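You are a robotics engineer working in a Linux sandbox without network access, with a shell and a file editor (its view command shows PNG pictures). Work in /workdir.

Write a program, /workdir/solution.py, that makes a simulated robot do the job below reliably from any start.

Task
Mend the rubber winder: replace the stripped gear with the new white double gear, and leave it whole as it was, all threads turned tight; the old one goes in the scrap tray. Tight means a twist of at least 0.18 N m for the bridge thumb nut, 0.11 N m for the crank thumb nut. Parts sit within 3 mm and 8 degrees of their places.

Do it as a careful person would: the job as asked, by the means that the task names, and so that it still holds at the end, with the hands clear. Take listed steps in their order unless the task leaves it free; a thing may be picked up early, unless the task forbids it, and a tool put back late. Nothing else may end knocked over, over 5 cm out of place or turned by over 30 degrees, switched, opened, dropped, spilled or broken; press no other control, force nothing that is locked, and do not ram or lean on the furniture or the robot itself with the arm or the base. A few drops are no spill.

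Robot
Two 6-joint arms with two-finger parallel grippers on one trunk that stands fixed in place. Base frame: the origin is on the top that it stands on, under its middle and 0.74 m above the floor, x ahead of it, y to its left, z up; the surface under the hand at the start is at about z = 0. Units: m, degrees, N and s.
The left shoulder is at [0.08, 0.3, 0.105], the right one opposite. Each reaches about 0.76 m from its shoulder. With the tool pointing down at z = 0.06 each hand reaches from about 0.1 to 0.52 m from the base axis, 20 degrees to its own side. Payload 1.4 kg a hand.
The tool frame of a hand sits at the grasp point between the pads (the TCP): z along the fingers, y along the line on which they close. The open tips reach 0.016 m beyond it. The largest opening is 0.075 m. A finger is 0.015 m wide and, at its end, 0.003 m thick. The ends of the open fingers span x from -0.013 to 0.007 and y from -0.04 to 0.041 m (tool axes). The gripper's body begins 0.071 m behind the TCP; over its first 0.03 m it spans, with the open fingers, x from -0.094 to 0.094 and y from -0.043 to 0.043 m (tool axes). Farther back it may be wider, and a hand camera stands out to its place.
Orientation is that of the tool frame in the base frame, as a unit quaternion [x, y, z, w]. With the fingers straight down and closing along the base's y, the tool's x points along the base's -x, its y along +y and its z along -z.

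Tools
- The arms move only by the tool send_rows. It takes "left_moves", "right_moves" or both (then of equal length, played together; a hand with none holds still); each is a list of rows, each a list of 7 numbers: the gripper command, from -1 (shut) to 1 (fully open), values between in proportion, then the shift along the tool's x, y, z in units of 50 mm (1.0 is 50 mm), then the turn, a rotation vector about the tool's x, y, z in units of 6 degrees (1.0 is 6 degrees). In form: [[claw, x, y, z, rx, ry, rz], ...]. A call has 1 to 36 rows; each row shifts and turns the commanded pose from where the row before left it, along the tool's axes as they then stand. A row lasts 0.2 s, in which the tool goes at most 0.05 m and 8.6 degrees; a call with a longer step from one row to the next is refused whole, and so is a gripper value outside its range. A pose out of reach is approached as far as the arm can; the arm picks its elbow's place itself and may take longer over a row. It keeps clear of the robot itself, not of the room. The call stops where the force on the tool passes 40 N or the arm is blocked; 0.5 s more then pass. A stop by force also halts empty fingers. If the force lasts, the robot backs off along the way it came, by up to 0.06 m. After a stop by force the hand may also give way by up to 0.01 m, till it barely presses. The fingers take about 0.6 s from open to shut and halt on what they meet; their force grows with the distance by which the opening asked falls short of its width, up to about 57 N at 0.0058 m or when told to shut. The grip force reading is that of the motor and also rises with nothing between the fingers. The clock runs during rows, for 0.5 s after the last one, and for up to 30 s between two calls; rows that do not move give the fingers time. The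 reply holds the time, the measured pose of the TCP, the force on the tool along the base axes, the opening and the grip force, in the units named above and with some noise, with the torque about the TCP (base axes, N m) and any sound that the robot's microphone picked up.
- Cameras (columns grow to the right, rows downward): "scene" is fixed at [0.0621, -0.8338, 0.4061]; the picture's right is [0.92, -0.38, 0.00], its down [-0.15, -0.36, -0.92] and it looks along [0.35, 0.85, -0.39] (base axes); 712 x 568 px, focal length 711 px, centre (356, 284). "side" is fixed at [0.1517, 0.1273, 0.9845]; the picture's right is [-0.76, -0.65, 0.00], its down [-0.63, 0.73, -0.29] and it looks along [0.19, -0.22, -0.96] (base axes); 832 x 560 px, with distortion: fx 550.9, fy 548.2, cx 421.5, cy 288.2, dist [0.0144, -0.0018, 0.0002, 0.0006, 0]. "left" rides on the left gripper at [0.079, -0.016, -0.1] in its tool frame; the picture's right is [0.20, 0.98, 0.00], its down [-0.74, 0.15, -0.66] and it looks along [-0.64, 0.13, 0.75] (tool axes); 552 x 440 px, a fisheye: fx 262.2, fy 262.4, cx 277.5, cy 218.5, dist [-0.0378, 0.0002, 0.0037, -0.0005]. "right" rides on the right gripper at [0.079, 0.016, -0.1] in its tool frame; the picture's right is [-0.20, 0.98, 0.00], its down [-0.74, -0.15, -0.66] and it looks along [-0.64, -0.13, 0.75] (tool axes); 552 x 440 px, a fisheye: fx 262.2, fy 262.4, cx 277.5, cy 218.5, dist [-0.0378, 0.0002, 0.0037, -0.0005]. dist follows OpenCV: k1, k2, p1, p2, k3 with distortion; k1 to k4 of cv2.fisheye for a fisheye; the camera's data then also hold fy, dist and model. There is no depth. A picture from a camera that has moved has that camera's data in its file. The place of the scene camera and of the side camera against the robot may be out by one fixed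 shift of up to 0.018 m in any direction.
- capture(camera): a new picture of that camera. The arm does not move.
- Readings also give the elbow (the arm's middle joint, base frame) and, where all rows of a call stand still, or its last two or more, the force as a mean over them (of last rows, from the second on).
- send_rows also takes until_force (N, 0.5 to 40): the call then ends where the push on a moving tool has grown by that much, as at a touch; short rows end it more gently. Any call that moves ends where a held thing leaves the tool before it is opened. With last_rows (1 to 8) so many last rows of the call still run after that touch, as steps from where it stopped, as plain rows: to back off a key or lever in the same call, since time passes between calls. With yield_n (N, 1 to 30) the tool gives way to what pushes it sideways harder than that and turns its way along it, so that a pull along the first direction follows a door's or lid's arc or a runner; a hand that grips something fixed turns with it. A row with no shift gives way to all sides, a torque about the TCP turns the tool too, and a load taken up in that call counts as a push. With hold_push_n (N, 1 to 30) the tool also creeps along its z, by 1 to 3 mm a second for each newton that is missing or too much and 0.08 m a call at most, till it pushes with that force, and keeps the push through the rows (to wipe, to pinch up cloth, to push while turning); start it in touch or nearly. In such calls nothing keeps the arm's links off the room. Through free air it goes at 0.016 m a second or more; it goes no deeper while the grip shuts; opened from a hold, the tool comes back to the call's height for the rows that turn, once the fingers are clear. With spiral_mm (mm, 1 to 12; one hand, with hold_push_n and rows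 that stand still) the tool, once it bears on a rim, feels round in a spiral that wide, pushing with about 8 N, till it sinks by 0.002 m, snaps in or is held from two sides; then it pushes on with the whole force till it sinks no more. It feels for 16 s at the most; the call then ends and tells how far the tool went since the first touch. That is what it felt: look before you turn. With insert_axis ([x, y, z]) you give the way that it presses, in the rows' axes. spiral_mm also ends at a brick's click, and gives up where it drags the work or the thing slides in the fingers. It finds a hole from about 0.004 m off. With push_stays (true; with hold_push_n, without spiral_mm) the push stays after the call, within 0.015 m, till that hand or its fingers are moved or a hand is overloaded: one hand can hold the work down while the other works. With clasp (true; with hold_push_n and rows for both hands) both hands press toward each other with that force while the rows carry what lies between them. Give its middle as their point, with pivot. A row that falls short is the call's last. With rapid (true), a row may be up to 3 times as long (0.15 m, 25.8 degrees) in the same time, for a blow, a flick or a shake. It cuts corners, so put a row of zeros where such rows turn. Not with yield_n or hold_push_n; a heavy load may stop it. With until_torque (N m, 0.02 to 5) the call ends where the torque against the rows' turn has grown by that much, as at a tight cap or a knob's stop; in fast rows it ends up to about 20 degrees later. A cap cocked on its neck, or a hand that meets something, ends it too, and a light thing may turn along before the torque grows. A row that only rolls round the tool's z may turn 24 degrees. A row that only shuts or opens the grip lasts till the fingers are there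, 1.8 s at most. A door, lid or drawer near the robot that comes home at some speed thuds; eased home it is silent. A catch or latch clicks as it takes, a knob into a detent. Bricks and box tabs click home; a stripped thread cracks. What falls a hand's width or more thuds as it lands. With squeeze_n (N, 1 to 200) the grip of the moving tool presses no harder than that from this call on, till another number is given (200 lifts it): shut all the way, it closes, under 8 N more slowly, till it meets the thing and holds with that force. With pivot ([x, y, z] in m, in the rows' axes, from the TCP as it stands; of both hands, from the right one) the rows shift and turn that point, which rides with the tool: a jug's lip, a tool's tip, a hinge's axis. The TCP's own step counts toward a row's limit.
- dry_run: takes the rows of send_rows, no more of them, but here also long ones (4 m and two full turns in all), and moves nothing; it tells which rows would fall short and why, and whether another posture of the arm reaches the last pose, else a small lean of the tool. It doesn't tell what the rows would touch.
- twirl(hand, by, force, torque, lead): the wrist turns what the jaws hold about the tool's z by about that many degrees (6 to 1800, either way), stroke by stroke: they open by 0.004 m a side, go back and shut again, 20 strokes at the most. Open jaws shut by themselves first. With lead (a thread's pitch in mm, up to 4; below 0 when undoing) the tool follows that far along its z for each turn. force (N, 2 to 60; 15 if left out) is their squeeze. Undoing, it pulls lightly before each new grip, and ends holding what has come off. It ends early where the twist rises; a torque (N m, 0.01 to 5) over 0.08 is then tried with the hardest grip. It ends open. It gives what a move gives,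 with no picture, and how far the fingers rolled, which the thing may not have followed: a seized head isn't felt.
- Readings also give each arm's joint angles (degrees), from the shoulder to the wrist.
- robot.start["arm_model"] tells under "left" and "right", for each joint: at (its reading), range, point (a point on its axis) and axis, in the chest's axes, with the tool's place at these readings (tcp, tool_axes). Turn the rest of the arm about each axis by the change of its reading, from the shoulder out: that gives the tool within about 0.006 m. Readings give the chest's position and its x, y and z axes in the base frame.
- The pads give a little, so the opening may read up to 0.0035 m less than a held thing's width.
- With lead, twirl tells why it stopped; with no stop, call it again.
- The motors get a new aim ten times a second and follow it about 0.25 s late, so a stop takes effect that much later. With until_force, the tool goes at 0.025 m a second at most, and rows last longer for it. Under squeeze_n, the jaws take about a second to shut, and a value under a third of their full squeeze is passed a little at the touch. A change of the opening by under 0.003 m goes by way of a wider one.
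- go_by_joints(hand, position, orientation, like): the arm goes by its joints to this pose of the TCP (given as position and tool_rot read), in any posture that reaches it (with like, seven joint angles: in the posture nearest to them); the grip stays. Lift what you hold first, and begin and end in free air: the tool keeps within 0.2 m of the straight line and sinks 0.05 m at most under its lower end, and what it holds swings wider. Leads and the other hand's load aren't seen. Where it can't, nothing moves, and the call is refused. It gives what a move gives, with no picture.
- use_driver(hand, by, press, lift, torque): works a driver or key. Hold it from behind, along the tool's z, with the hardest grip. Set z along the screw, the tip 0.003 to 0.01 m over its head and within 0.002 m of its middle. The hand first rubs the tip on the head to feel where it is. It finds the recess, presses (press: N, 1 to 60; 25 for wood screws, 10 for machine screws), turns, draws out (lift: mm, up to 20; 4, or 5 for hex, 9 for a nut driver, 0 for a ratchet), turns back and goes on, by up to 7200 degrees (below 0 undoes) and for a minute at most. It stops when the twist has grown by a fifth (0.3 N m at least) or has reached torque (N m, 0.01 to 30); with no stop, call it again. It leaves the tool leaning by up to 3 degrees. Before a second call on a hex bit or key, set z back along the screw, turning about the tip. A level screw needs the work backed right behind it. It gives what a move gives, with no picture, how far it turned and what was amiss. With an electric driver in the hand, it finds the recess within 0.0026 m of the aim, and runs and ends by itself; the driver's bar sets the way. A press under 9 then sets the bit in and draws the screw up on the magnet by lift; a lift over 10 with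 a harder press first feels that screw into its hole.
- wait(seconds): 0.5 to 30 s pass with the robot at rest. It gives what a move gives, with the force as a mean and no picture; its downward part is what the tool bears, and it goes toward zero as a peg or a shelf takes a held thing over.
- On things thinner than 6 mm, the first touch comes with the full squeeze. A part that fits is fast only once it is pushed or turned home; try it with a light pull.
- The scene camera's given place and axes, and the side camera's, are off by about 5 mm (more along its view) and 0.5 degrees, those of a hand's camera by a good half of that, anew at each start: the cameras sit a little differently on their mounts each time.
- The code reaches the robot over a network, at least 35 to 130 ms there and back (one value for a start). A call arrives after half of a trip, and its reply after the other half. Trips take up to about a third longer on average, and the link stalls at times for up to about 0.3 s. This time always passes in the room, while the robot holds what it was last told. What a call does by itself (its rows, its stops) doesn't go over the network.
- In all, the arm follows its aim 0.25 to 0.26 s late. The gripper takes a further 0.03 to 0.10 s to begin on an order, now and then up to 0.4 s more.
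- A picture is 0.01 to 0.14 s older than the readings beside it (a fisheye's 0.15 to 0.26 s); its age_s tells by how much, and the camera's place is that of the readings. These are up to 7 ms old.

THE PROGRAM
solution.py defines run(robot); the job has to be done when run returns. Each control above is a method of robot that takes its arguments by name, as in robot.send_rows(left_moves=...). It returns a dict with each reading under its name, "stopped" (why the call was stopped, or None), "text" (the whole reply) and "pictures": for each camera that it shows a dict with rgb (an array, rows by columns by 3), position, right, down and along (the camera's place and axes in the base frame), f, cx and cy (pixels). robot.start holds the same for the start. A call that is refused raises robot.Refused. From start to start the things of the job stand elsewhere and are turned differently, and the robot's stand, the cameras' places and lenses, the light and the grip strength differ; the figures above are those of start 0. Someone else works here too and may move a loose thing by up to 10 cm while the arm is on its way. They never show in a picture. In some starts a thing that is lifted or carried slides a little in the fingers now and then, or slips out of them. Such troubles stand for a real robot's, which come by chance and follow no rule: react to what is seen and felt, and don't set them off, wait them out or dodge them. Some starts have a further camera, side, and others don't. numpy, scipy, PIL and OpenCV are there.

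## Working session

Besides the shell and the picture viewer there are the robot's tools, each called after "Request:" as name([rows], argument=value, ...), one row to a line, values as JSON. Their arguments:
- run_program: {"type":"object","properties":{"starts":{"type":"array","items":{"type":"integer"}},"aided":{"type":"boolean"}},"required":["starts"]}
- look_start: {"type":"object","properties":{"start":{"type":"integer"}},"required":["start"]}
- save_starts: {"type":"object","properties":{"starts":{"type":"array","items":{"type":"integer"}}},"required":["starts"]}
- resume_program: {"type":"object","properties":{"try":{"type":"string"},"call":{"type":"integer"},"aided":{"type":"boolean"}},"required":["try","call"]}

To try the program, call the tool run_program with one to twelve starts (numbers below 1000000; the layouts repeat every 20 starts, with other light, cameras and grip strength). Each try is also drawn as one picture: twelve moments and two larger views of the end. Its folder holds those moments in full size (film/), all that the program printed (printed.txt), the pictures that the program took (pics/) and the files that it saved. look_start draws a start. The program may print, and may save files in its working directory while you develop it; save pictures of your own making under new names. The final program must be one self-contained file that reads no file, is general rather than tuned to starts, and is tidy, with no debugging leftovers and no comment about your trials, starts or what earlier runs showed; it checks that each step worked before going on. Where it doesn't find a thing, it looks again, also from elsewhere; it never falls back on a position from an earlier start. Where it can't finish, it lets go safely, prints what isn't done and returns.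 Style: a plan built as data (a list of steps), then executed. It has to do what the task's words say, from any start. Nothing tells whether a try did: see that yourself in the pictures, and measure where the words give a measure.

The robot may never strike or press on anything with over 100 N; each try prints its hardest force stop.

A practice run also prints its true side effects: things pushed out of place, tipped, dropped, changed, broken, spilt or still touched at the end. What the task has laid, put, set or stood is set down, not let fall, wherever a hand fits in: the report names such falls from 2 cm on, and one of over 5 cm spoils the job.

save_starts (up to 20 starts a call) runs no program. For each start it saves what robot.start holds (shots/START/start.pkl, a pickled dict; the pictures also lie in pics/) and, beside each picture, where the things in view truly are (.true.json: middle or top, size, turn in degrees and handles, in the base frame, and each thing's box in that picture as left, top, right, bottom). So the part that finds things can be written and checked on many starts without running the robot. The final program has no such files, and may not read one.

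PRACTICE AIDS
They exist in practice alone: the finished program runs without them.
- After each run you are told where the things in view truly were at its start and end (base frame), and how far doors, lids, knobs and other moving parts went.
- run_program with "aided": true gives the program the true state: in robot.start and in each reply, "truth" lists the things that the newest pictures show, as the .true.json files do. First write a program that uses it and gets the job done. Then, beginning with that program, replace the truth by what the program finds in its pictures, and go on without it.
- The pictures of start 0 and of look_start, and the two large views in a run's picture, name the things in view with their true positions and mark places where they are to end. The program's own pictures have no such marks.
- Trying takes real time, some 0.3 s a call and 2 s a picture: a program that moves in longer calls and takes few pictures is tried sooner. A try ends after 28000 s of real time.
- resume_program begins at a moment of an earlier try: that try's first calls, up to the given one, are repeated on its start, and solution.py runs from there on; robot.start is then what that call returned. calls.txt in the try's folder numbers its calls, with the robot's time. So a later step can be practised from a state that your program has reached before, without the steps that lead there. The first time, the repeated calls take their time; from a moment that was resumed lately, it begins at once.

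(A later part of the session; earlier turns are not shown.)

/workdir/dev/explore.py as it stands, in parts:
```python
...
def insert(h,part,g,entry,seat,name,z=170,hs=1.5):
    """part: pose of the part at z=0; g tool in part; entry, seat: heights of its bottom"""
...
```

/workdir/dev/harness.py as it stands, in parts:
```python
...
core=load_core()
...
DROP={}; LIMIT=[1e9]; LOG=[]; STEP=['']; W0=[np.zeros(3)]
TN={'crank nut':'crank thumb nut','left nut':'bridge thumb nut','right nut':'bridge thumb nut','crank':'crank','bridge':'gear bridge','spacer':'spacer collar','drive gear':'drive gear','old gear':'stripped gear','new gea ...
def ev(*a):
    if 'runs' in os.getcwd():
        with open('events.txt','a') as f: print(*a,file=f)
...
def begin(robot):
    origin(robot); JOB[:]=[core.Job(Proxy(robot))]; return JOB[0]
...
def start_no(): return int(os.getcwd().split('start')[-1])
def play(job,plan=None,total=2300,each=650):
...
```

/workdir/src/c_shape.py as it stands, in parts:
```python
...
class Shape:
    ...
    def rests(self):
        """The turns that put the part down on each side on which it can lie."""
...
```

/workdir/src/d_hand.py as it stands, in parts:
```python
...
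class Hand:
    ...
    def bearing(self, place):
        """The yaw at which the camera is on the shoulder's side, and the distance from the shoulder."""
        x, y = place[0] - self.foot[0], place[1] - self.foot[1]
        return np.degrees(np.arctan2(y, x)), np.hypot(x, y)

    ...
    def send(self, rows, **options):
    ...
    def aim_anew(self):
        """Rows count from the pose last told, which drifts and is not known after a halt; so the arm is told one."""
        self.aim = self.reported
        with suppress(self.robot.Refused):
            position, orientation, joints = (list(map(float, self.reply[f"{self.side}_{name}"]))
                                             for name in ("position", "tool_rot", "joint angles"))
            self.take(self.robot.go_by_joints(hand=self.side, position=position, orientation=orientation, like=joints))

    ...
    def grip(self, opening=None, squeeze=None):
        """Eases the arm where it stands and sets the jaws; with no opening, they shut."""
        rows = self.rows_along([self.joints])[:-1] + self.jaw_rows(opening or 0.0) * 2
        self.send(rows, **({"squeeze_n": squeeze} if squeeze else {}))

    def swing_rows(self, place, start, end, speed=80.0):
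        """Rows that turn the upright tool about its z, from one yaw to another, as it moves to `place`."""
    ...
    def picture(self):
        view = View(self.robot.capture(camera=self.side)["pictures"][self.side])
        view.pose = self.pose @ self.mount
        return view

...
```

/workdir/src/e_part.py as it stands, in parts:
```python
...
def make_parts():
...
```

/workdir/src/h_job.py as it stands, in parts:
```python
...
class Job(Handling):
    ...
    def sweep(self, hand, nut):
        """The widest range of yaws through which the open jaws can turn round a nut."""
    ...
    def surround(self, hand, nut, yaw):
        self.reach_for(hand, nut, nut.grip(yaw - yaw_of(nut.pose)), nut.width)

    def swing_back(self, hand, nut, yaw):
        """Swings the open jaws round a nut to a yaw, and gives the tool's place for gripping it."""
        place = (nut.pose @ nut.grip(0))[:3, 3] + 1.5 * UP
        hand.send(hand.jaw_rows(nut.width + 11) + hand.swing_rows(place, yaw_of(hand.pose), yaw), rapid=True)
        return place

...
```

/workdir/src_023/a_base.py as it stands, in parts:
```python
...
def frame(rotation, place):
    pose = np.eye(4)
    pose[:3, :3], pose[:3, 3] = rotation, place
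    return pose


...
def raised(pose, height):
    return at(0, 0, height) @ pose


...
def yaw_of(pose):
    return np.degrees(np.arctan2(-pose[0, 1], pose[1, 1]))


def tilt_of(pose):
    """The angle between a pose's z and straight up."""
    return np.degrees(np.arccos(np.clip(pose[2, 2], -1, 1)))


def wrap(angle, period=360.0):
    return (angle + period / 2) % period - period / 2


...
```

```bash
cd /workdir; cat src/h_job.py; cat dev/harness.py
```

```text
# ---------------------------------------------------------------- the job

class Job(Handling):
    """The steps of the plan. Each one raises Trouble unless it has seen or felt that it worked,
    and may then be begun again."""
    THREAD = 6.0

    def __init__(self, robot):
        super().__init__(robot)
        self.trestles = None

    def survey(self, part):
        """Finds the winder on the mat's grid, where the camera sits on the hand, and a loose part."""
        hand = self.right
        if not hand.fixes:
            self.find_origin(hand)
            self.set_mount(hand, ((-60, -200), (20, -250), (60, -170)))
        self.seek(hand, part)

    def find_origin(self, hand):
        hand.go(tool_at(*hand.pose[:2, 3], 190))
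        for place in ((255, -200), (230, -120), (250, -280), (300, -200)):
            hand.go(tool_at(*place, 190, 0, 8))
            view = hand.picture()
            view.pose = view.fit_to_mat(at(-330, 170, 0) @ view.pose, inverse(hand.mount)[:3, 3])
            shift = None if view.pose is None else find_winder(view)
            if shift is not None:
                pose = at(*-shift, 0) @ view.pose
                hand.base = at(*(pose @ inverse(hand.mount) - hand.pose)[:2, 3], 0)
                hand.fixes.append((hand.joints, pose))
                hand.calibrate()
                self.left.base = hand.base
                return
        raise Trouble("the winder is not to be seen")

    def find_square(self, hand):
        """The mat's grid repeats, so the things on it must tell over which square the other hand is."""
        hand.go(tool_at(*hand.pose[:2, 3], 180))
        for place in np.array([[-20, 300], [10, 250], [-50, 230]]):
            hand.go(tool_at(*place, 180, hand.bearing(place)[0], 8))
            view = hand.look()
            if view.placed:
                shift = at(*self.square_in(view), 0)
                hand.fixes = [(hand.joints, inverse(shift) @ view.pose)]
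                return hand.calibrate()
        raise Trouble("the mat is not to be seen")

    def square_in(self, view):
        things = [Part("mat", MAT), self.parts["tray"], self.parts["frame"], self.parts["bridge"]]
        return max(combinations(*[around(GRID_STEP, GRID_STEP)] * 2), key=lambda shift: sum(
            part.shape.fit([(view, view.fingers)], at(*shift, 0) @ part.pose, np.eye(4), [1, 1, 0, 0, 0, 0])[1][0] for part in things))

    def set_mount(self, hand, places):
        shifts = []
        for place in places:
            self.travel(hand, tool_at(*place, 90, hand.bearing(np.array(place))[0]), 0)
            shifts.append(fit_mount(hand.look(), hand.mount, hand.opening)[0][:3, 3])
        hand.mount = frame(hand.mount[:3, :3], np.median(shifts, 0))
        hand.calibrate()

    def put_aside(self, hand, pose):
        part = hand.load
        self.set_down(hand, pose)
        if part.lost:
            raise Trouble(f"the {part.name} does not stand as it was put")

    def park(self, part):
        hand = self.right
        self.fetch(hand, part)
        self.put_aside(hand, self.free_spot(hand, part, hand.grasp))

    def trestle_for(self, nut):
        """The place on the mat where a bridge nut is to carry one end of the bridge."""
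        if self.trestles is None:
            bridge = self.parts["bridge"]
            self.trestles = self.free_spot(self.right, bridge, inverse(bridge.grip(0)))
            self.reserved.append(apply(raised(self.trestles, 14), BRIDGE.rims))
        return self.trestles @ at(0, 50 * np.sign(nut.home[1, 3]), 0)

    def make_trestle(self, nut):
        hand = self.right
        self.fetch(hand, nut)
        self.put_aside(hand, self.turned_clear(hand, self.trestle_for(nut)))

    def park_on_trestles(self, part):
        """Lays the thin bridge on its nuts, where the jaws get a good hold of it again."""
        hand, nuts = self.right, [self.parts["left nut"], self.parts["right nut"]]
        for nut in nuts:
            if hand.load is not part and np.linalg.norm((nut.pose - self.trestle_for(nut))[:3, 3]) > 10:
                self.make_trestle(nut)
        self.fetch(hand, part)
        left, right = (nut.pose[:3, 3] for nut in nuts)
        self.put_aside(hand, at(*(left + right) / 2 + 14 * UP, np.degrees(np.arctan2(*(left - right)[:2] * [-1, 1]))))

    def park_on_peg(self, part):
        """Sets the crank, which cannot stand alone, on its rest."""
        hand, rest = self.right, at(-30, 170, MAT_Z)
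        self.fetch(hand, part)
        self.thread(hand, rest, 21, [21])
        found = self.match(self.let_go(hand), part, rest, 3.2)
        if found is None:
            part.lost = True
            raise Trouble(f"the {part.name} is not on its rest")
        part.pose = found

    def put_on(self, part):
        """Slides a part down its pin to its place; a nut, to where its thread begins."""
        hand, gear = self.right, self.parts["drive gear"]
        if part.shape is CRANK and hand.load is None:
            found = self.match(self.peer(hand, gear.middle, 0, 90), gear, gear.pose, 0.8, 24)
            gear.pose = gear.pose if found is None else found
        self.fetch(hand, part)
        if part.twist:
            seat = self.turned_clear(hand, raised(part.home, self.THREAD))
        else:
            seat = self.turned_for(hand, part.home, part.heading, part.period)
        key = wrap(yaw_of(gear.pose) - yaw_of(seat), 90) if part.shape is CRANK else 0
        self.thread(hand, seat @ at(0, 0, 0, key), part.first, part.gates)
        if abs(key) > 2:
            hand.go(seat @ inverse(hand.grasp), step=4)
        view = self.let_go(hand)
        found = self.match_on_pin(view, part, raised(part.pose, (seat - part.pose)[2, 3]))
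        if found is None or found[2, 3] > seat[2, 3] + 2:
            part.lost = True
            raise Trouble(f"the {part.name} does not sit in its place")
        part.pose = raised(found, (seat - found)[2, 3])

    def scrap(self, part):
        """The left hand lays a part in the tray."""
        hand, tray = self.left, self.parts["tray"]
        if not hand.fixes:
            self.withdraw(self.right)
            self.find_square(hand)
            self.set_mount(hand, ((-60, 400), (40, 380), (40, 250)))
        if hand.load is None:
            self.find_tray(hand, self.peer(hand, tray.middle, 0, 130))
        self.fetch(hand, part)
        self.put_aside(hand, self.turned_for(hand, raised(tray.pose, 4), hand.bearing(tray.middle)[0]))
        self.find_tray(hand, self.peer(hand, tray.middle, 0, 130))
        if (np.abs(apply(inverse(tray.pose) @ part.pose, part.shape.rims)) > [46, 61, 30]).any():
            raise Trouble(f"the {part.name} is not in the tray")

    def find_tray(self, hand, view):
        tray = self.parts["tray"]
        found = self.match(view, tray, tray.pose, 6, 6)
        if found is None:
            self.seek(hand, tray)
        else:
            tray.pose = found

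    def withdraw(self, hand):
        """Takes a hand clear of the work, to its own side."""
        place = hand.foot + at(0, 0, 0, 20 if hand is self.left else -20)[:3, 0] * 260
        self.travel(hand, tool_at(*place[:2], 150), 0)

    def stand_clear(self, _):
        for hand in (self.right, self.left):
            self.withdraw(hand)

    # ------------------------------------------------------------ nuts

    def sweep(self, hand, nut):
        """The widest range of yaws through which the open jaws can turn round a nut."""
        obstacles = self.obstacles(nut)
        obstacles = obstacles[obstacles[:, 2] > nut.home[2, 3] + 19]
        yaws = hand.bearing(nut.home[:3, 3])[0] + around(105, 5)
        runs = ndimage.label([headroom(obstacles, hand.gripper(at(*nut.home[:3, 3]) @ nut.grip(yaw), nut.width + 11), 2) > 0
                              for yaw in yaws])[0]
        yaws = yaws[runs == np.bincount(runs)[1:].argmax() + 1]
        return yaws[0], yaws[-1]

    def surround(self, hand, nut, yaw):
        self.reach_for(hand, nut, nut.grip(yaw - yaw_of(nut.pose)), nut.width)

    def swing_back(self, hand, nut, yaw):
        """Swings the open jaws round a nut to a yaw, and gives the tool's place for gripping it."""
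        place = (nut.pose @ nut.grip(0))[:3, 3] + 1.5 * UP
        hand.send(hand.jaw_rows(nut.width + 11) + hand.swing_rows(place, yaw_of(hand.pose), yaw), rapid=True)
        return place

    def spin(self, hand, nut, start, end, turns, squeezes):
        """Turns a nut in strokes from one yaw to the other. `squeezes` are how much narrower than the nut
        the jaws are set in the first stroke and in the others."""
        rise = (end - start) / 360
        for count in range(int(np.ceil(turns / abs(rise) - 0.01))):
            place = self.swing_back(hand, nut, start)
            nut.pose = raised(nut.pose, np.clip(rise, -self.height_of(nut), self.THREAD - self.height_of(nut)))
            hand.send(hand.jaw_rows(nut.width - squeezes[count > 0]) + hand.swing_rows(place + rise * UP, start, end), rapid=True)
            hand.note("say", text=f"stroke {count} twist {hand.twist:.3f} gf {hand.reply['right_grip_force']}")
            if count % 3 == 0:
                hand.look()

    @staticmethod
    def height_of(nut):
        return (nut.pose - nut.home)[2, 3]

    def unscrew(self, nut):
        """Ends with the nut off its thread, in the hand."""
        hand = self.right
        if nut.lost:
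            self.seek(hand, nut)
        if hand.load or not nut.on_winder:
            return
        low, high = self.sweep(hand, nut)
        self.surround(hand, nut, low)
        turns = self.THREAD + 0.3 - self.height_of(nut)
        for _ in range(8):
            self.spin(hand, nut, low, high, turns, (5, 2.8))
            hand.grip(nut.width + PLAY)
            self.surround(hand, nut, (low + high) / 2)
            self.close_on(hand, nut)
            start = hand.pose
            for pull in (9, 15):
                hand.go(raised(start, pull), step=4)
                if hand.pose[2, 3] > start[2, 3] + 4:
                    return
            hand.load, turns = None, 0.5
        raise Trouble(f"the {nut.name} does not come off")

    def screw(self, nut):
        """Runs a nut down with a light grip, then turns it on in small steps till the twist is reached.
        That is done with the hand square to the arm, where the arm's friction hardly shows in the twist."""
        hand = self.right
        if nut.lost:
            self.seek(hand, nut)
        if hand.load or not nut.on_winder:
            self.put_on(nut)
        low, high = self.sweep(hand, nut)
        self.surround(hand, nut, high)
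        self.spin(hand, nut, high, low, self.height_of(nut), (2.5, 2.5))
        high = np.clip(hand.bearing(nut.middle)[0] + 20, low + 45, high)
        low = max(low, high - 50)
        for _ in range(6):
            place, yaw, twist = self.swing_back(hand, nut, high), high, 0.0
            hand.grip(None, 100 * nut.twist)
            while yaw > low + 5 and twist < nut.twist:
                step = min(yaw - low, 3 if twist > 0.13 else 8)
                hand.send(hand.swing_rows(place, yaw, yaw - step, 30))
                yaw, twist = yaw - step, -hand.twist
                hand.note("say", text=f"tighten {yaw:.0f} {yaw_of(hand.pose):.1f} twist {hand.twist:.3f} gf {hand.reply['right_grip_force']}")
            hand.grip(nut.width + 12, 200)
            if twist >= nut.twist:
                break
        hand.go(raised(hand.pose, self.HOVER + 6), step=6)
        found = self.match_on_pin(self.look(hand), nut, raised(nut.home, 2.5))
        if found is None or twist < nut.twist or (found - nut.home)[2, 3] > 2:
            nut.pose, nut.lost = (nut.pose, True) if found is None else (found, False)
            raise Trouble(f"the {nut.name} is not down and tight")

    # ------------------------------------------------------------ when things go wrong

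    def attempt(self, step, part, tries=6):
        """Does a step, beginning it again after trouble. True if it worked."""
        hand = self.left if step is Job.scrap else self.right
        for _ in range(tries):
            try:
                if hand.fixes and hand.load is None:
                    hand.aim_anew()
                    self.take_stock(hand)
                step(self, part)
                return True
            except (Trouble, hand.robot.Refused, ValueError, cv2.error) as trouble:
                print(f"Trouble: {trouble}.")
                hand.note("say", text=f"TROUBLE {trouble}")
                if hand.load is None:
                    with suppress(Trouble):
                        hand.grip(max(hand.opening, hand.width + PLAY), 200)
        return False

    def give_up(self):
        """Sets down what is held, and takes the hands clear."""
        for hand in (self.right, self.left):
            if hand.load:
                with suppress(Trouble):
                    self.lift(hand)
                    self.stand_up(hand)
            with suppress(Trouble):
                if hand.load:
                    self.let_go(hand)
                if hand.fixes:
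                    self.withdraw(hand)


PLAN = [
    (Job.survey, "new gear"),
    (Job.unscrew, "crank nut"), (Job.park, "crank nut"),
    (Job.park_on_peg, "crank"),
    (Job.unscrew, "left nut"), (Job.make_trestle, "left nut"),
    (Job.unscrew, "right nut"), (Job.make_trestle, "right nut"),
    (Job.park_on_trestles, "bridge"),
    (Job.park, "spacer"),
    (Job.park, "drive gear"),
    (Job.park, "old gear"),
    (Job.put_on, "new gear"),
    (Job.put_on, "drive gear"),
    (Job.put_on, "spacer"),
    (Job.put_on, "bridge"),
    (Job.put_on, "right nut"), (Job.screw, "right nut"),
    (Job.put_on, "left nut"), (Job.screw, "left nut"),
    (Job.put_on, "crank"),
    (Job.put_on, "crank nut"), (Job.screw, "crank nut"),
    (Job.scrap, "old gear"),
    (Job.stand_clear, "frame"),
]


def run(robot):
    job = Job(robot)
    for index, (step, name) in enumerate(PLAN):
        if not job.attempt(step, job.parts[name]):
            job.give_up()
            print("Not done:", "; ".join(f"{step.__name__.replace('_', ' ')}: {name}" for step, name in PLAN[index:]))
            return
    print("The winder is mended, and the stripped gear is in the scrap tray.")
"""practice harness: counts calls, logs, pickles the job between steps"""
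import pickle,os,sys,glob,types,numpy as np,time,traceback
np.set_printoptions(precision=2,suppress=True,linewidth=200)
def load_core():
    m=types.ModuleType('core'); sys.modules['core']=m
    src=''.join(open(f).read() for f in sorted(glob.glob('/workdir/src/[a-z]_*.py')))
    open('core_used.py','w').write(src) if 'runs' in os.getcwd() else None
    exec(compile(src,'core_used.py','exec'),m.__dict__); return m
core=load_core()
class Proxy:
    def __init__(s,robot,n=0): s._r=robot; s.n=n; s.start=robot.start; s.Refused=robot.Refused; s.t=0; s.truth=None; s.npic=0
    def __getattr__(s,k):
        if k.startswith('_'): raise AttributeError(k)
        f=getattr(s._r,k)
        def g(**kw):
            if k=='send_rows' and DROP and JOB:
                key=[x for x in kw if x.endswith('_moves')][0]; h=getattr(JOB[0],key[:-6]); rows=kw[key]
                if h.load and STEP[0] in DROP:
                    if DROP[STEP[0]]<len(rows):
                        i=max(1,DROP.pop(STEP[0])); op=min(1,(h.opening+9)/37.5-1)
                        rows=rows[:i]+[[op]+r[1:] for r in rows[i:i+2]]+[[op]+[0.0]*6]*2+[[-1.0]+[0.0]*6]*2
                        s.n+=1; r=f(**dict(kw,**{key:rows[-36:]})); r['stopped']='test drop'; s.t=r['t']; ev(s.n,'TEST DROP',h.load.name); return r
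                    DROP[STEP[0]]-=len(rows)
            if s.t>LIMIT[0]: raise TimeoutError('practice limit')
            s.n+=1; r=f(**kw); s.t=r.get('t',s.t)
            if 'truth' in r: s.truth=r['truth']
            if k=='capture': s.pic=list(r['pictures'].values())[0]
            txt=r.get('text','')
            if r.get('stopped') or any(w in txt for w in('hear','ound','thud','click','crack','out of reach')): ev('%d SAYS %s | %s'%(s.n,r.get('stopped'),[l for l in txt.split('\n') if any(w in l for w in('hear','ound','thud','click','crack','out of reach'))]))
            return r
        return g
    def __getstate__(s): return dict(n=s.n,t=s.t)
DROP={}; LIMIT=[1e9]; LOG=[]; STEP=['']; W0=[np.zeros(3)]
TN={'crank nut':'crank thumb nut','left nut':'bridge thumb nut','right nut':'bridge thumb nut','crank':'crank','bridge':'gear bridge','spacer':'spacer collar','drive gear':'drive gear','old gear':'stripped gear','new gear':'white double gear','tray':'scrap tray','frame':'winder frame','pegs':'-'}
def ev(*a):
    if 'runs' in os.getcwd():
        with open('events.txt','a') as f: print(*a,file=f)
def f1(v): return '['+' '.join('%.1f'%x for x in v)+']'
def brief(P): return '%s y%.1f t%.1f'%(f1(P[:3,3]),core.yaw_of(P),core.tilt_of(P))
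def true_of(truth,name,near):
    c=[t for t in truth or [] if t['name']==TN[name] and 'centre' in t]
    if not c: return 'T?'
    t=min(c,key=lambda t:np.linalg.norm(np.array(t['centre'])*1e3+W0[0]-near)); p=np.array(t['centre'])*1e3+W0[0]
    if name=='crank': a=np.radians(t['yaw']+90); p[:2]-=25.5*np.array([-np.sin(a),np.cos(a)])
    return 'T[%.0f %.0f %.1f] y%.0f t%d'%(p[0],p[1],p[2]-t['size'][2]*500,core.wrap(t['yaw']+90),t['tilt'])
D6=np.array([1,1,1,57.3,57.3,57.3])
def note(self,kind,**d):
    d.update(kind=kind,side=self.side,n=self.robot.n,t=self.robot.t,joints=self.joints,pose=self.pose,aim=self.aim,opening=self.opening,mount=self.mount,base=self.base,offsets=self.offsets,step=STEP[0],claw=self.claw,load=self.load and self.load.name,grasp=self.grasp,twist=self.twist)
    r=self.reply; d['F']=r.get(self.side+'_wrist_force'); d['Tq']=r.get(self.side+'_wrist_torque'); d['gf']=r.get(self.side+'_grip_force'); d['reported']=self.reported
    n=self.robot.n; truth=getattr(self.robot,'truth',None)
    if 'view' in d:
        d.pop('view'); d['pic']={k:v for k,v in self.robot.pic.items() if k!='rgb'}; d['truth']=truth
        if JOB: d['poses']={k:p.pose for k,p in JOB[0].parts.items()}; d['lost']=[k for k,p in JOB[0].parts.items() if p.lost]
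        if d['fit'] is None: ev(n,'NO GRID',brief(self.pose))
        else:
            c=core.gap(self.pose,d['fit']@core.inverse(self.mount))*D6
            if np.abs(c).max()>3.5: ev(n,'big correction',f1(c))
    elif kind=='match' and (d['part']!='frame' or d['score']<0.4): ev(n,'match',d['part'],brief(d['at']),'s%.2f c%s'%(d['score'],d['colour'] and round(d['colour'],2)),true_of(truth,d['part'],d['at'][:3,3]))
    elif kind=='grasp':
        g=core.inverse(d['was'])@d['slid']
        ev(n,'grasp',d['part'],brief(d['kept']),'s%.2f/%.2f'%d['scores'],'slid',f1(core.gap(d['was'],d['slid'])*D6),'op%.1f'%self.opening,true_of(truth,d['part'],d['kept'][:3,3]))
    elif kind in('probe','seat'): ev(n,kind,d['part'],f1(d['off']*D6),'F',d['F'])
    elif kind=='miss': ev(n,'   miss',f1(d['miss'][:2]),'%.1f'%np.degrees(d['miss'][5]),''.join('%d'%o for o in d['off']))
    elif kind=='say': ev(n,d['text'])
    LOG.append(d)
core.Hand.note=note; JOB=[]
def save(job,name):
    for h in (job.right,job.left): h.reply={k:v for k,v in h.reply.items() if k!='pictures'}
    shapes={k:p.shape for k,p in job.parts.items()}
    for p in job.parts.values(): p.shape=None
    views,job.views=job.views,[]
    pickle.dump(job,open('state_%d.pkl'%job.right.robot.n,'wb')); pickle.dump(LOG,open('log.pkl','wb')); job.views=views
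    for k,p in job.parts.items(): p.shape=shapes[k]
    ev('== %s: call %d t %.0f cpu %.0f'%(name,job.right.robot.n,job.right.robot.t,time.process_time())); STEP[0]=name
def origin(robot):
    c=[t['centre'] for t in robot.start.get('truth',[]) if t['name']=='winder frame']
    if c: W0[0]=-np.array([c[0][0],c[0][1],0])*1e3
def begin(robot):
    origin(robot); JOB[:]=[core.Job(Proxy(robot))]; return JOB[0]
def load(folder,n):
    job=pickle.load(open(glob.glob('/workdir/runs/%s/state_%d.pkl'%(folder,n))[0],'rb'))
    for k,p in core.make_parts().items():
        old=job.parts[k]; keep=old.pose,old.home; old.__dict__.update(p.__dict__); old.pose,old.home=keep
    return job
def resume(robot,folder,n):
    job=load(folder,n); p=Proxy(robot,n); origin(robot)
    job.right.robot=job.left.robot=p; JOB[:]=[job]
    for h in (job.right,job.left): h.take(robot.start) if h.side+'_position' in robot.start else 0
    return job
def err(h,G):
    return core.gap(G,h.pose)*D6
def start_no(): return int(os.getcwd().split('start')[-1])
def play(job,plan=None,total=2300,each=650):
    for step,name in plan or core.PLAN:
        STEP[0]='%s %s'%(step.__name__,name)
        LIMIT[0]=min(total,job.right.robot.t+each)
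        try: ok=job.attempt(step,job.parts[name])
        except TimeoutError: save(job,'timeout '+STEP[0]); print('TIMEOUT',STEP[0],job.right.robot.t); return False
        except Exception: ev('CRASH',traceback.format_exc()); save(job,'crash'); raise
        if not ok:
            save(job,'gave up '+STEP[0]); print('GAVE UP',STEP[0],job.right.robot.t); LIMIT[0]=1e9; job.give_up(); return False
        save(job,STEP[0])
    print('done',job.right.robot.t,'cpu',round(time.process_time())); return True
```

```bash
cd /workdir/dev; grep -ln "reaches(\|snug" *.py; cat t30.py; cat > t50.py <<'EOF'
from harness import *
for n,p in core.make_parts().items():
    if p.holds or n=='tray':
        print(n,[ (round(core.tilt_of(core.frame(R,[0,0,0]))), np.round(-R[2],2).tolist()) for R in p.shape.rests()])
EOF
python t50.py; time python t30.py 023_start33 627:crank
```

```text
e50.py
from data import *
# t30.py run n part : locate on the three looks up to call n
def mkjob(e):
    job=Job.__new__(Job); job.parts=make_parts(); job.views=[]; job.reserved=[]
    for k,p in job.parts.items(): p.pose=e['poses'][k]; p.lost=k in e['lost']
    class H: load=None; foot=np.array([-295,-130,0.])
    H.note=staticmethod(lambda kind,**d: print('   ',kind,d.get('part'),brief(d['at']),'s%.2f c%s'%(d['score'],d['colour'])) if kind=='match' else None)
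    job.right=job.left=H; return job
if __name__=='__main__':
    run=sys.argv[1]; K=looks(run+'/')
    for a in sys.argv[2:]:
        n,name=a.split(':'); n=int(n); name=name.replace('_',' ')
        E=[e for e in K if e['n']<=n][-3:]; job=mkjob(E[-1]); part=job.parts[name]; guess=part.middle
        t0=time.process_time(); sights=[job.sight(view_of(e),part) for e in E if e['fit'] is not None]
        P=job.locate(sights,part,guess); print(a,guess,P is not None and brief(P),true_of(E[-1]['truth'],name,guess),'cpu %.1f'%(time.process_time()-t0))
crank nut [(180, [0.0, -0.0, 1.0]), (0, [-0.0, -0.0, -1.0]), (50, [-0.11, -0.76, -0.64]), (50, [-0.76, 0.11, -0.64]), (50, [0.11, 0.76, -0.64]), (50, [0.76, -0.11, -0.64]), (90, [-0.99, 0.15, -0.0]), (90, [-0.15, -0.99, 0.0]), (90, [0.99, -0.15, -0.0]), (90, [0.15, 0.99, -0.0])]
left nut [(180, [0.0, -0.0, 1.0]), (0, [-0.0, -0.0, -1.0]), (40, [-0.06, -0.63, -0.77]), (40, [0.06, 0.63, -0.77]), (40, [-0.63, 0.06, -0.77]), (40, [0.63, -0.06, -0.77]), (90, [-0.1, -1.0, -0.0]), (90, [1.0, -0.1, -0.0]), (90, [-1.0, 0.1, -0.0]), (90, [0.1, 1.0, -0.0])]
right nut [(180, [0.0, -0.0, 1.0]), (0, [-0.0, -0.0, -1.0]), (40, [-0.06, -0.63, -0.77]), (40, [0.06, 0.63, -0.77]), (40, [-0.63, 0.06, -0.77]), (40, [0.63, -0.06, -0.77]), (90, [-0.1, -1.0, -0.0]), (90, [1.0, -0.1, -0.0]), (90, [-1.0, 0.1, -0.0]), (90, [0.1, 1.0, -0.0])]
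crank [(90, [-1.0, 0.05, -0.0]), (90, [1.0, 0.05, -0.0]), (154, [-0.13, -0.42, 0.9]), (22, [-0.04, 0.37, -0.93]), (85, [-0.1, 0.99, -0.08]), (90, [-0.15, -0.99, -0.01])]
bridge [(0, [-0.0, -0.0, -1.0]), (180, [0.0, -0.0, 1.0]), (90, [-1.0, -0.0, -0.0]), (90, [1.0, -0.0, -0.0]), (90, [-0.0, -1.0, -0.0]), (90, [0.0, 1.0, -0.0])]
spacer [(180, [0.0, -0.0, 1.0]), (0, [-0.0, -0.0, -1.0])]
drive gear [(124, [0.83, -0.0, 0.55]), (124, [-0.83, -0.0, 0.55]), (124, [0.0, 0.83, 0.55]), (124, [-0.0, -0.83, 0.55]), (24, [0.12, 0.39, -0.91]), (24, [-0.39, 0.12, -0.91]), (24, [0.39, -0.12, -0.91]), (24, [-0.12, -0.39, -0.91]), (0, [-0.0, -0.0, -1.0]), (180, [0.0, -0.0, 1.0])]
old gear [(180, [0.0, -0.0, 1.0]), (0, [-0.0, -0.0, -1.0])]
new gear [(180, [0.0, -0.0, 1.0]), (0, [-0.0, -0.0, -1.0])]
tray [(0, [-0.0, -0.0, -1.0]), (180, [0.0, -0.0, 1.0]), (90, [1.0, -0.0, -0.0]), (90, [-1.0, -0.0, -0.0]), (90, [-0.0, -1.0, -0.0]), (90, [0.0, 1.0, -0.0])]
    match crank [-103.7 21.9 19.0] y-7.8 t87.8 s0.52 c1.0
627:crank [-120.   40.   21.] [-103.7 21.9 19.0] y-7.8 t87.8 T[226 -146 -7.5] y-6 t89 cpu 10.2
real	0m11.826s
user	0m11.388s
sys	0m0.633s
```

```bash
cd /workdir/dev; cat mock.py | head -150
```

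```text
"""logic smoke test: ideal arm, belief = truth"""
from harness import *
import core
from core import *
import json
class Refused(Exception): pass
class Mock:
    Refused=Refused
    def __init__(s,n):
        s.start=pickle.load(open('/workdir/shots/%d/start.pkl'%n,'rb')); s.r={k:v for k,v in s.start.items() if k!='pictures'}; s.t=0; s.n=0; s.job=None
        T=[]
        for f in glob.glob('/workdir/shots/%d/pics/*.true.json'%n):
            t=json.load(open(f)); T+=t if isinstance(t,list) else t['things']
        s.T={t['name']:t for t in T if t.get('centre')}; s.minclear={}
    def send_rows(s,left_moves=None,right_moves=None,**kw):
        side='left' if left_moves else 'right'; rows=left_moves or right_moves; h=getattr(s.job,side)
        assert len(rows)<=36
        P=h.reported; q=h.joints
        for r in rows:
            k=3 if kw.get('rapid') else 1
            assert np.linalg.norm(r[1:4])<=k and np.linalg.norm(r[4:])*6<=8.6*k,r
            P=P@frame(turn(np.radians(np.array(r[4:])*6)),np.array(r[1:4])*50); q=h.chain.solve(P,q)
            tool=h.base@P; ob=s.job.obstacles(*[p for p in s.job.lying() if np.linalg.norm(p.middle-h.base[:3,3]-P[:3,3])<30])
            for i,b in enumerate(h.gripper(tool,max(h.opening,(r[0]+1)*37.5))):
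                d=(ob@b[:,:3].T+b[:,3]).max(1)
                if d.min()<1.0 and (STEP[0],s.n) not in s.minclear: s.minclear[STEP[0],s.n]=1; print('   NEAR',STEP[0],s.n,brief(tool),'body',i,ob[d.argmin()],'%.1f'%d.min())
        s.t+=0.2*len(rows)+0.65; s.n+=1
        j=np.zeros(7); j[Chain.JOINTS]=np.degrees(q)
        op=(rows[-1][0]+1)*37.5
        s.r.update({side+'_position':P[:3,3]/1e3,side+'_tool_rot':Rotation.from_matrix(P[:3,:3]).as_quat(),side+'_joint angles':j,side+'_opening':max(op,h.width-1.5)/1e3,side+'_wrist_torque':-0.4*P[:3,2],'stopped':None,'text':''})
        return dict(s.r)
class V:
    placed=True
    def shows(s,p,b): return np.ones(len(p),bool)
def look(h):
    v=V(); v.pose=h.pose@h.mount; v.fingers=fingers(h.pose,h.opening); h.robot.n+=1; h.robot.t+=0.6
    if not h.fixes: h.fixes.append(0)
    return v
Hand.look=look; Hand.calibrate=lambda h:None
core.fit_mount=lambda v,m,o:(m,1)
Shape.fit=lambda s,sights,pose,*a:(pose,np.ones(len(sights)))
Job.match_on_pin=lambda j,v,p,pose,*a:raised(pose,-1)
Shape.coloured=lambda *a:1.0
def find_origin(job,h):
    c=h.robot.T['winder frame']['centre']; h.base=job.left.base=at(-c[0]*1e3,-c[1]*1e3,0); h.fixes.append(0); h.go(tool_at(*h.pose[:2,3],190))
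Job.find_origin=find_origin
Job.traces=lambda *a:None; Job.square_in=lambda *a:np.zeros(2)
def sightings(job,part,looks):
    t=job.right.robot.T['white double gear']; return [(1,np.array(t['centre'])*1e3+job.right.base[:3,3])]
Job.sightings=sightings
def locate(job,sights,part,guess):
    t=job.right.robot.T['white double gear']; return at(*guess[:2],9,t['yaw']+90)
Job.locate=locate
gf=Job.grip_for
def grip_for(job,h,part):
    g,w=gf(job,h,part); t=part.pose@g
    if not part.is_usual(g) or abs(wrap(yaw_of(t)-h.bearing(part.middle)[0]))>20 and not part.on_winder: print('   grip',part.name,'rel yaw %.0f lean %.0f usual %s'%(wrap(yaw_of(t)-h.bearing(part.middle)[0]),180-tilt_of(t),part.is_usual(g)))
    return g,w
Job.grip_for=grip_for
def mk(n):
    r=Mock(n); job=r.job=Job(r)
    Hand.drag=np.zeros(6); Hand.SLUGGISH=np.zeros(6)
    return job
if __name__=='__main__':
  for n in map(int,sys.argv[1:]):
    job=mk(n); out=[]; t0=time.process_time()
    for step,name in PLAN:
        STEP[0]=step.__name__+' '+name
        if not job.attempt(step,job.parts[name],1): print(n,'FAILED',STEP[0]); break
        if step.__name__ in('park','make_trestle','park_on_trestles','survey'): p=job.parts[name].pose; out.append('%s(%.0f,%.0f,y%.0f)'%(name,*p[:2,3],yaw_of(p)))
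    print(n,job.right.foot[:2].round(),'t %.0f calls %d cpu %.0f'%(job.right.robot.t,job.right.robot.n,time.process_time()-t0),' '.join(out))
```

```bash
cd /workdir/dev; (python t30.py 023_start28 243:crank_nut 312:spacer 224:bridge; python t30.py 023_start32 342:new_gear) 2>&1 | cut -c1-170 & python mock.py 0 1 2>&1 | cut -c1-260 | tail -20; wait
```

```text
Traceback (most recent call last):
  File "/workdir/dev/mock.py", line 69, in <module>
    if not job.attempt(step,job.parts[name],1): print(n,'FAILED',STEP[0]); break
           ~~~~~~~~~~~^^^^^^^^^^^^^^^^^^^^^^^^
  File "core_used.py", line 1693, in attempt
  File "core_used.py", line 770, in aim_anew
AttributeError: 'Mock' object has no attribute 'go_by_joints'
    match crank nut [56.0 -142.5 13.3] y13.9 t47.5 s0.93 c1.0
243:crank_nut [  48.   -142.     15.95] [56.0 -142.5 13.3] y13.9 t47.5 T[406 -313 11.0] y124 t47 cpu 5.9
    match spacer [0.2 10.1 73.2] y-97.6 t0.2 s0.44 c1.0
312:spacer [ 0. 10. 86.] [0.2 10.1 73.2] y-97.6 t0.2 T[355 -160 73.0] y-1 t0 cpu 4.1
    match bridge [91.7 -108.2 12.5] y-2.5 t14.6 s0.62 c1.0
224:bridge [ 90.   -80.    11.47] [91.7 -108.2 12.5] y-2.5 t14.6 T[448 -278 15.5] y-3 t157 cpu 7.3
    match new gear [40.1 0.1 50.3] y94.8 t111.9 s0.45 c1.0
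342:new_gear [42.  -2.  19.2] [40.1 0.1 50.3] y94.8 t111.9 T[396 -170 42.0] y169 t68 cpu 6.6
```

```bash
cd /workdir/dev; python - <<'EOF'
s=open('mock.py').read()
s=s.replace("class V:","    def go_by_joints(s,**k): return dict(s.r)\nclass V:",1)
open('mock.py','w').write(s)
EOF
(python mock.py 0 1 2>&1 | cut -c1-260 | tail -12) & (python mock.py 4 9 2>&1 | cut -c1-260 | tail -12); wait
```

```text
   grip bridge rel yaw 45 lean 8 usual True
   grip right nut rel yaw 60 lean 0 usual True
   grip crank rel yaw 39 lean 17 usual True
0 [-295. -130.] t 1209 calls 533 cpu 29 new gear(-82,-235,y-99) crank nut(79,-130,y-19) left nut(-110,99,y16) right nut(-112,-1,y128) bridge(-112,48,y-1) spacer(-1,-170,y-78) drive gear(-82,-140,y-23) old gear(-101,189,y-13)
   grip crank rel yaw 32 lean 17 usual True
   grip old gear rel yaw -30 lean 8 usual True
1 [-295. -230.] t 1221 calls 544 cpu 27 new gear(-27,-254,y36) crank nut(39,-170,y-24) left nut(5,-348,y-67) right nut(-88,-311,y1) bridge(-43,-329,y-111) spacer(-121,-71,y-28) drive gear(-92,-131,y6) old gear(-101,79,y-14)
   NEAR park_on_peg crank 62 [10.8 -30.3 150.4] y90.2 t158.4 body 0 [ -2.89 -30.57 132.  ] 0.6
   grip new gear rel yaw -30 lean 0 usual True
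   grip right nut rel yaw -30 lean 0 usual True
   grip crank rel yaw 34 lean 17 usual True
4 [-245. -130.] t 1226 calls 535 cpu 30 new gear(-108,-87,y-133) crank nut(109,-70,y-13) left nut(139,-141,y-42) right nut(39,-138,y-1) bridge(88,-140,y-92) spacer(-121,28,y-18) drive gear(19,-220,y-39) old gear(-101,119,y-12)
   grip crank rel yaw 44 lean 17 usual True
9 [-295.  -80.] t 1225 calls 530 cpu 29 new gear(-29,-157,y159) crank nut(69,-140,y-19) left nut(1,-266,y-60) right nut(-84,-213,y5) bridge(-42,-239,y-122) spacer(-122,29,y-38) drive gear(49,-210,y-41) old gear(-101,159,y-21)
```

```bash
cd /workdir; cat >> dev/harness.py <<'EOF'
def probe_nuts(job):
    """after the job: how much farther do the nuts turn, at what reading, until the thread cracks"""
    c=core; hand=job.right; LIMIT[0]=1e9
    def tyaw(nut):
        hand.picture(); L=[t for t in hand.robot.truth if t['name']==TN[nut.name] and 'centre' in t]
        return min(L,key=lambda t:np.linalg.norm(np.array(t['centre'])*1e3+W0[0]-nut.middle))['yaw'] if L else np.nan
    for name in ('right nut','left nut','crank nut'):
        nut=job.parts[name]; STEP[0]='probe '+name
        try:
            hand.aim_anew(); low,high=job.sweep(hand,nut); high=np.clip(hand.bearing(nut.middle)[0]+20,low+45,high); low=max(low,high-50)
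            job.surround(hand,nut,high); place=job.swing_back(hand,nut,high); yaw=high; z=[]
            while yaw>low+5:
                hand.send(hand.swing_rows(place,yaw,yaw-5,30)); yaw-=5; z.append(-hand.twist)
            ev('PROBE',name,'free',np.array(z).round(2))
            for stroke in range(2):
                place=job.swing_back(hand,nut,high); yaw=high; hand.grip(None,200); out=[]; y0=tyaw(nut); h0=c.yaw_of(hand.pose)
                while yaw>low+3 and -hand.twist<0.9:
                    hand.send(hand.swing_rows(place,yaw,yaw-3,30)); yaw-=3
                    out.append('%.0f/%.0f/%.2f'%(h0-c.yaw_of(hand.pose),c.wrap(y0-tyaw(nut)),-hand.twist))
                    if 'crack' in hand.reply['text']: break
                ev('PROBE',name,' '.join(out)); big=-hand.twist>=0.9; hand.grip(nut.width+12,200)
                if big: break
            hand.go(c.raised(hand.pose,22),step=6)
        except c.Trouble as e: ev('PROBE trouble',e); hand.grip(nut.width+12,200); hand.go(c.raised(hand.pose,22),step=6)
EOF
cat > solution.py <<'EOF'
import sys; sys.path.insert(0,'/workdir/dev')
from harness import *
DROPS={40:{'park old gear':26,'scrap old gear':20},42:{'put_on drive gear':22,'put_on crank nut':16},45:{'park_on_peg crank':30,'put_on spacer':14},54:{'put_on left nut':20,'park drive gear':40},56:{'put_on new gear':14,'put_on bridge':22},57:{'make_trestle right nut':14,'put_on crank':22}}
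def run(robot):
    DROP.update(DROPS.get(start_no(),{})); job=begin(robot)
    if play(job,total=2700,each=700) and start_no() in (44,51): probe_nuts(job)
EOF
cp -r src src_024
```

```text
(no output)
```

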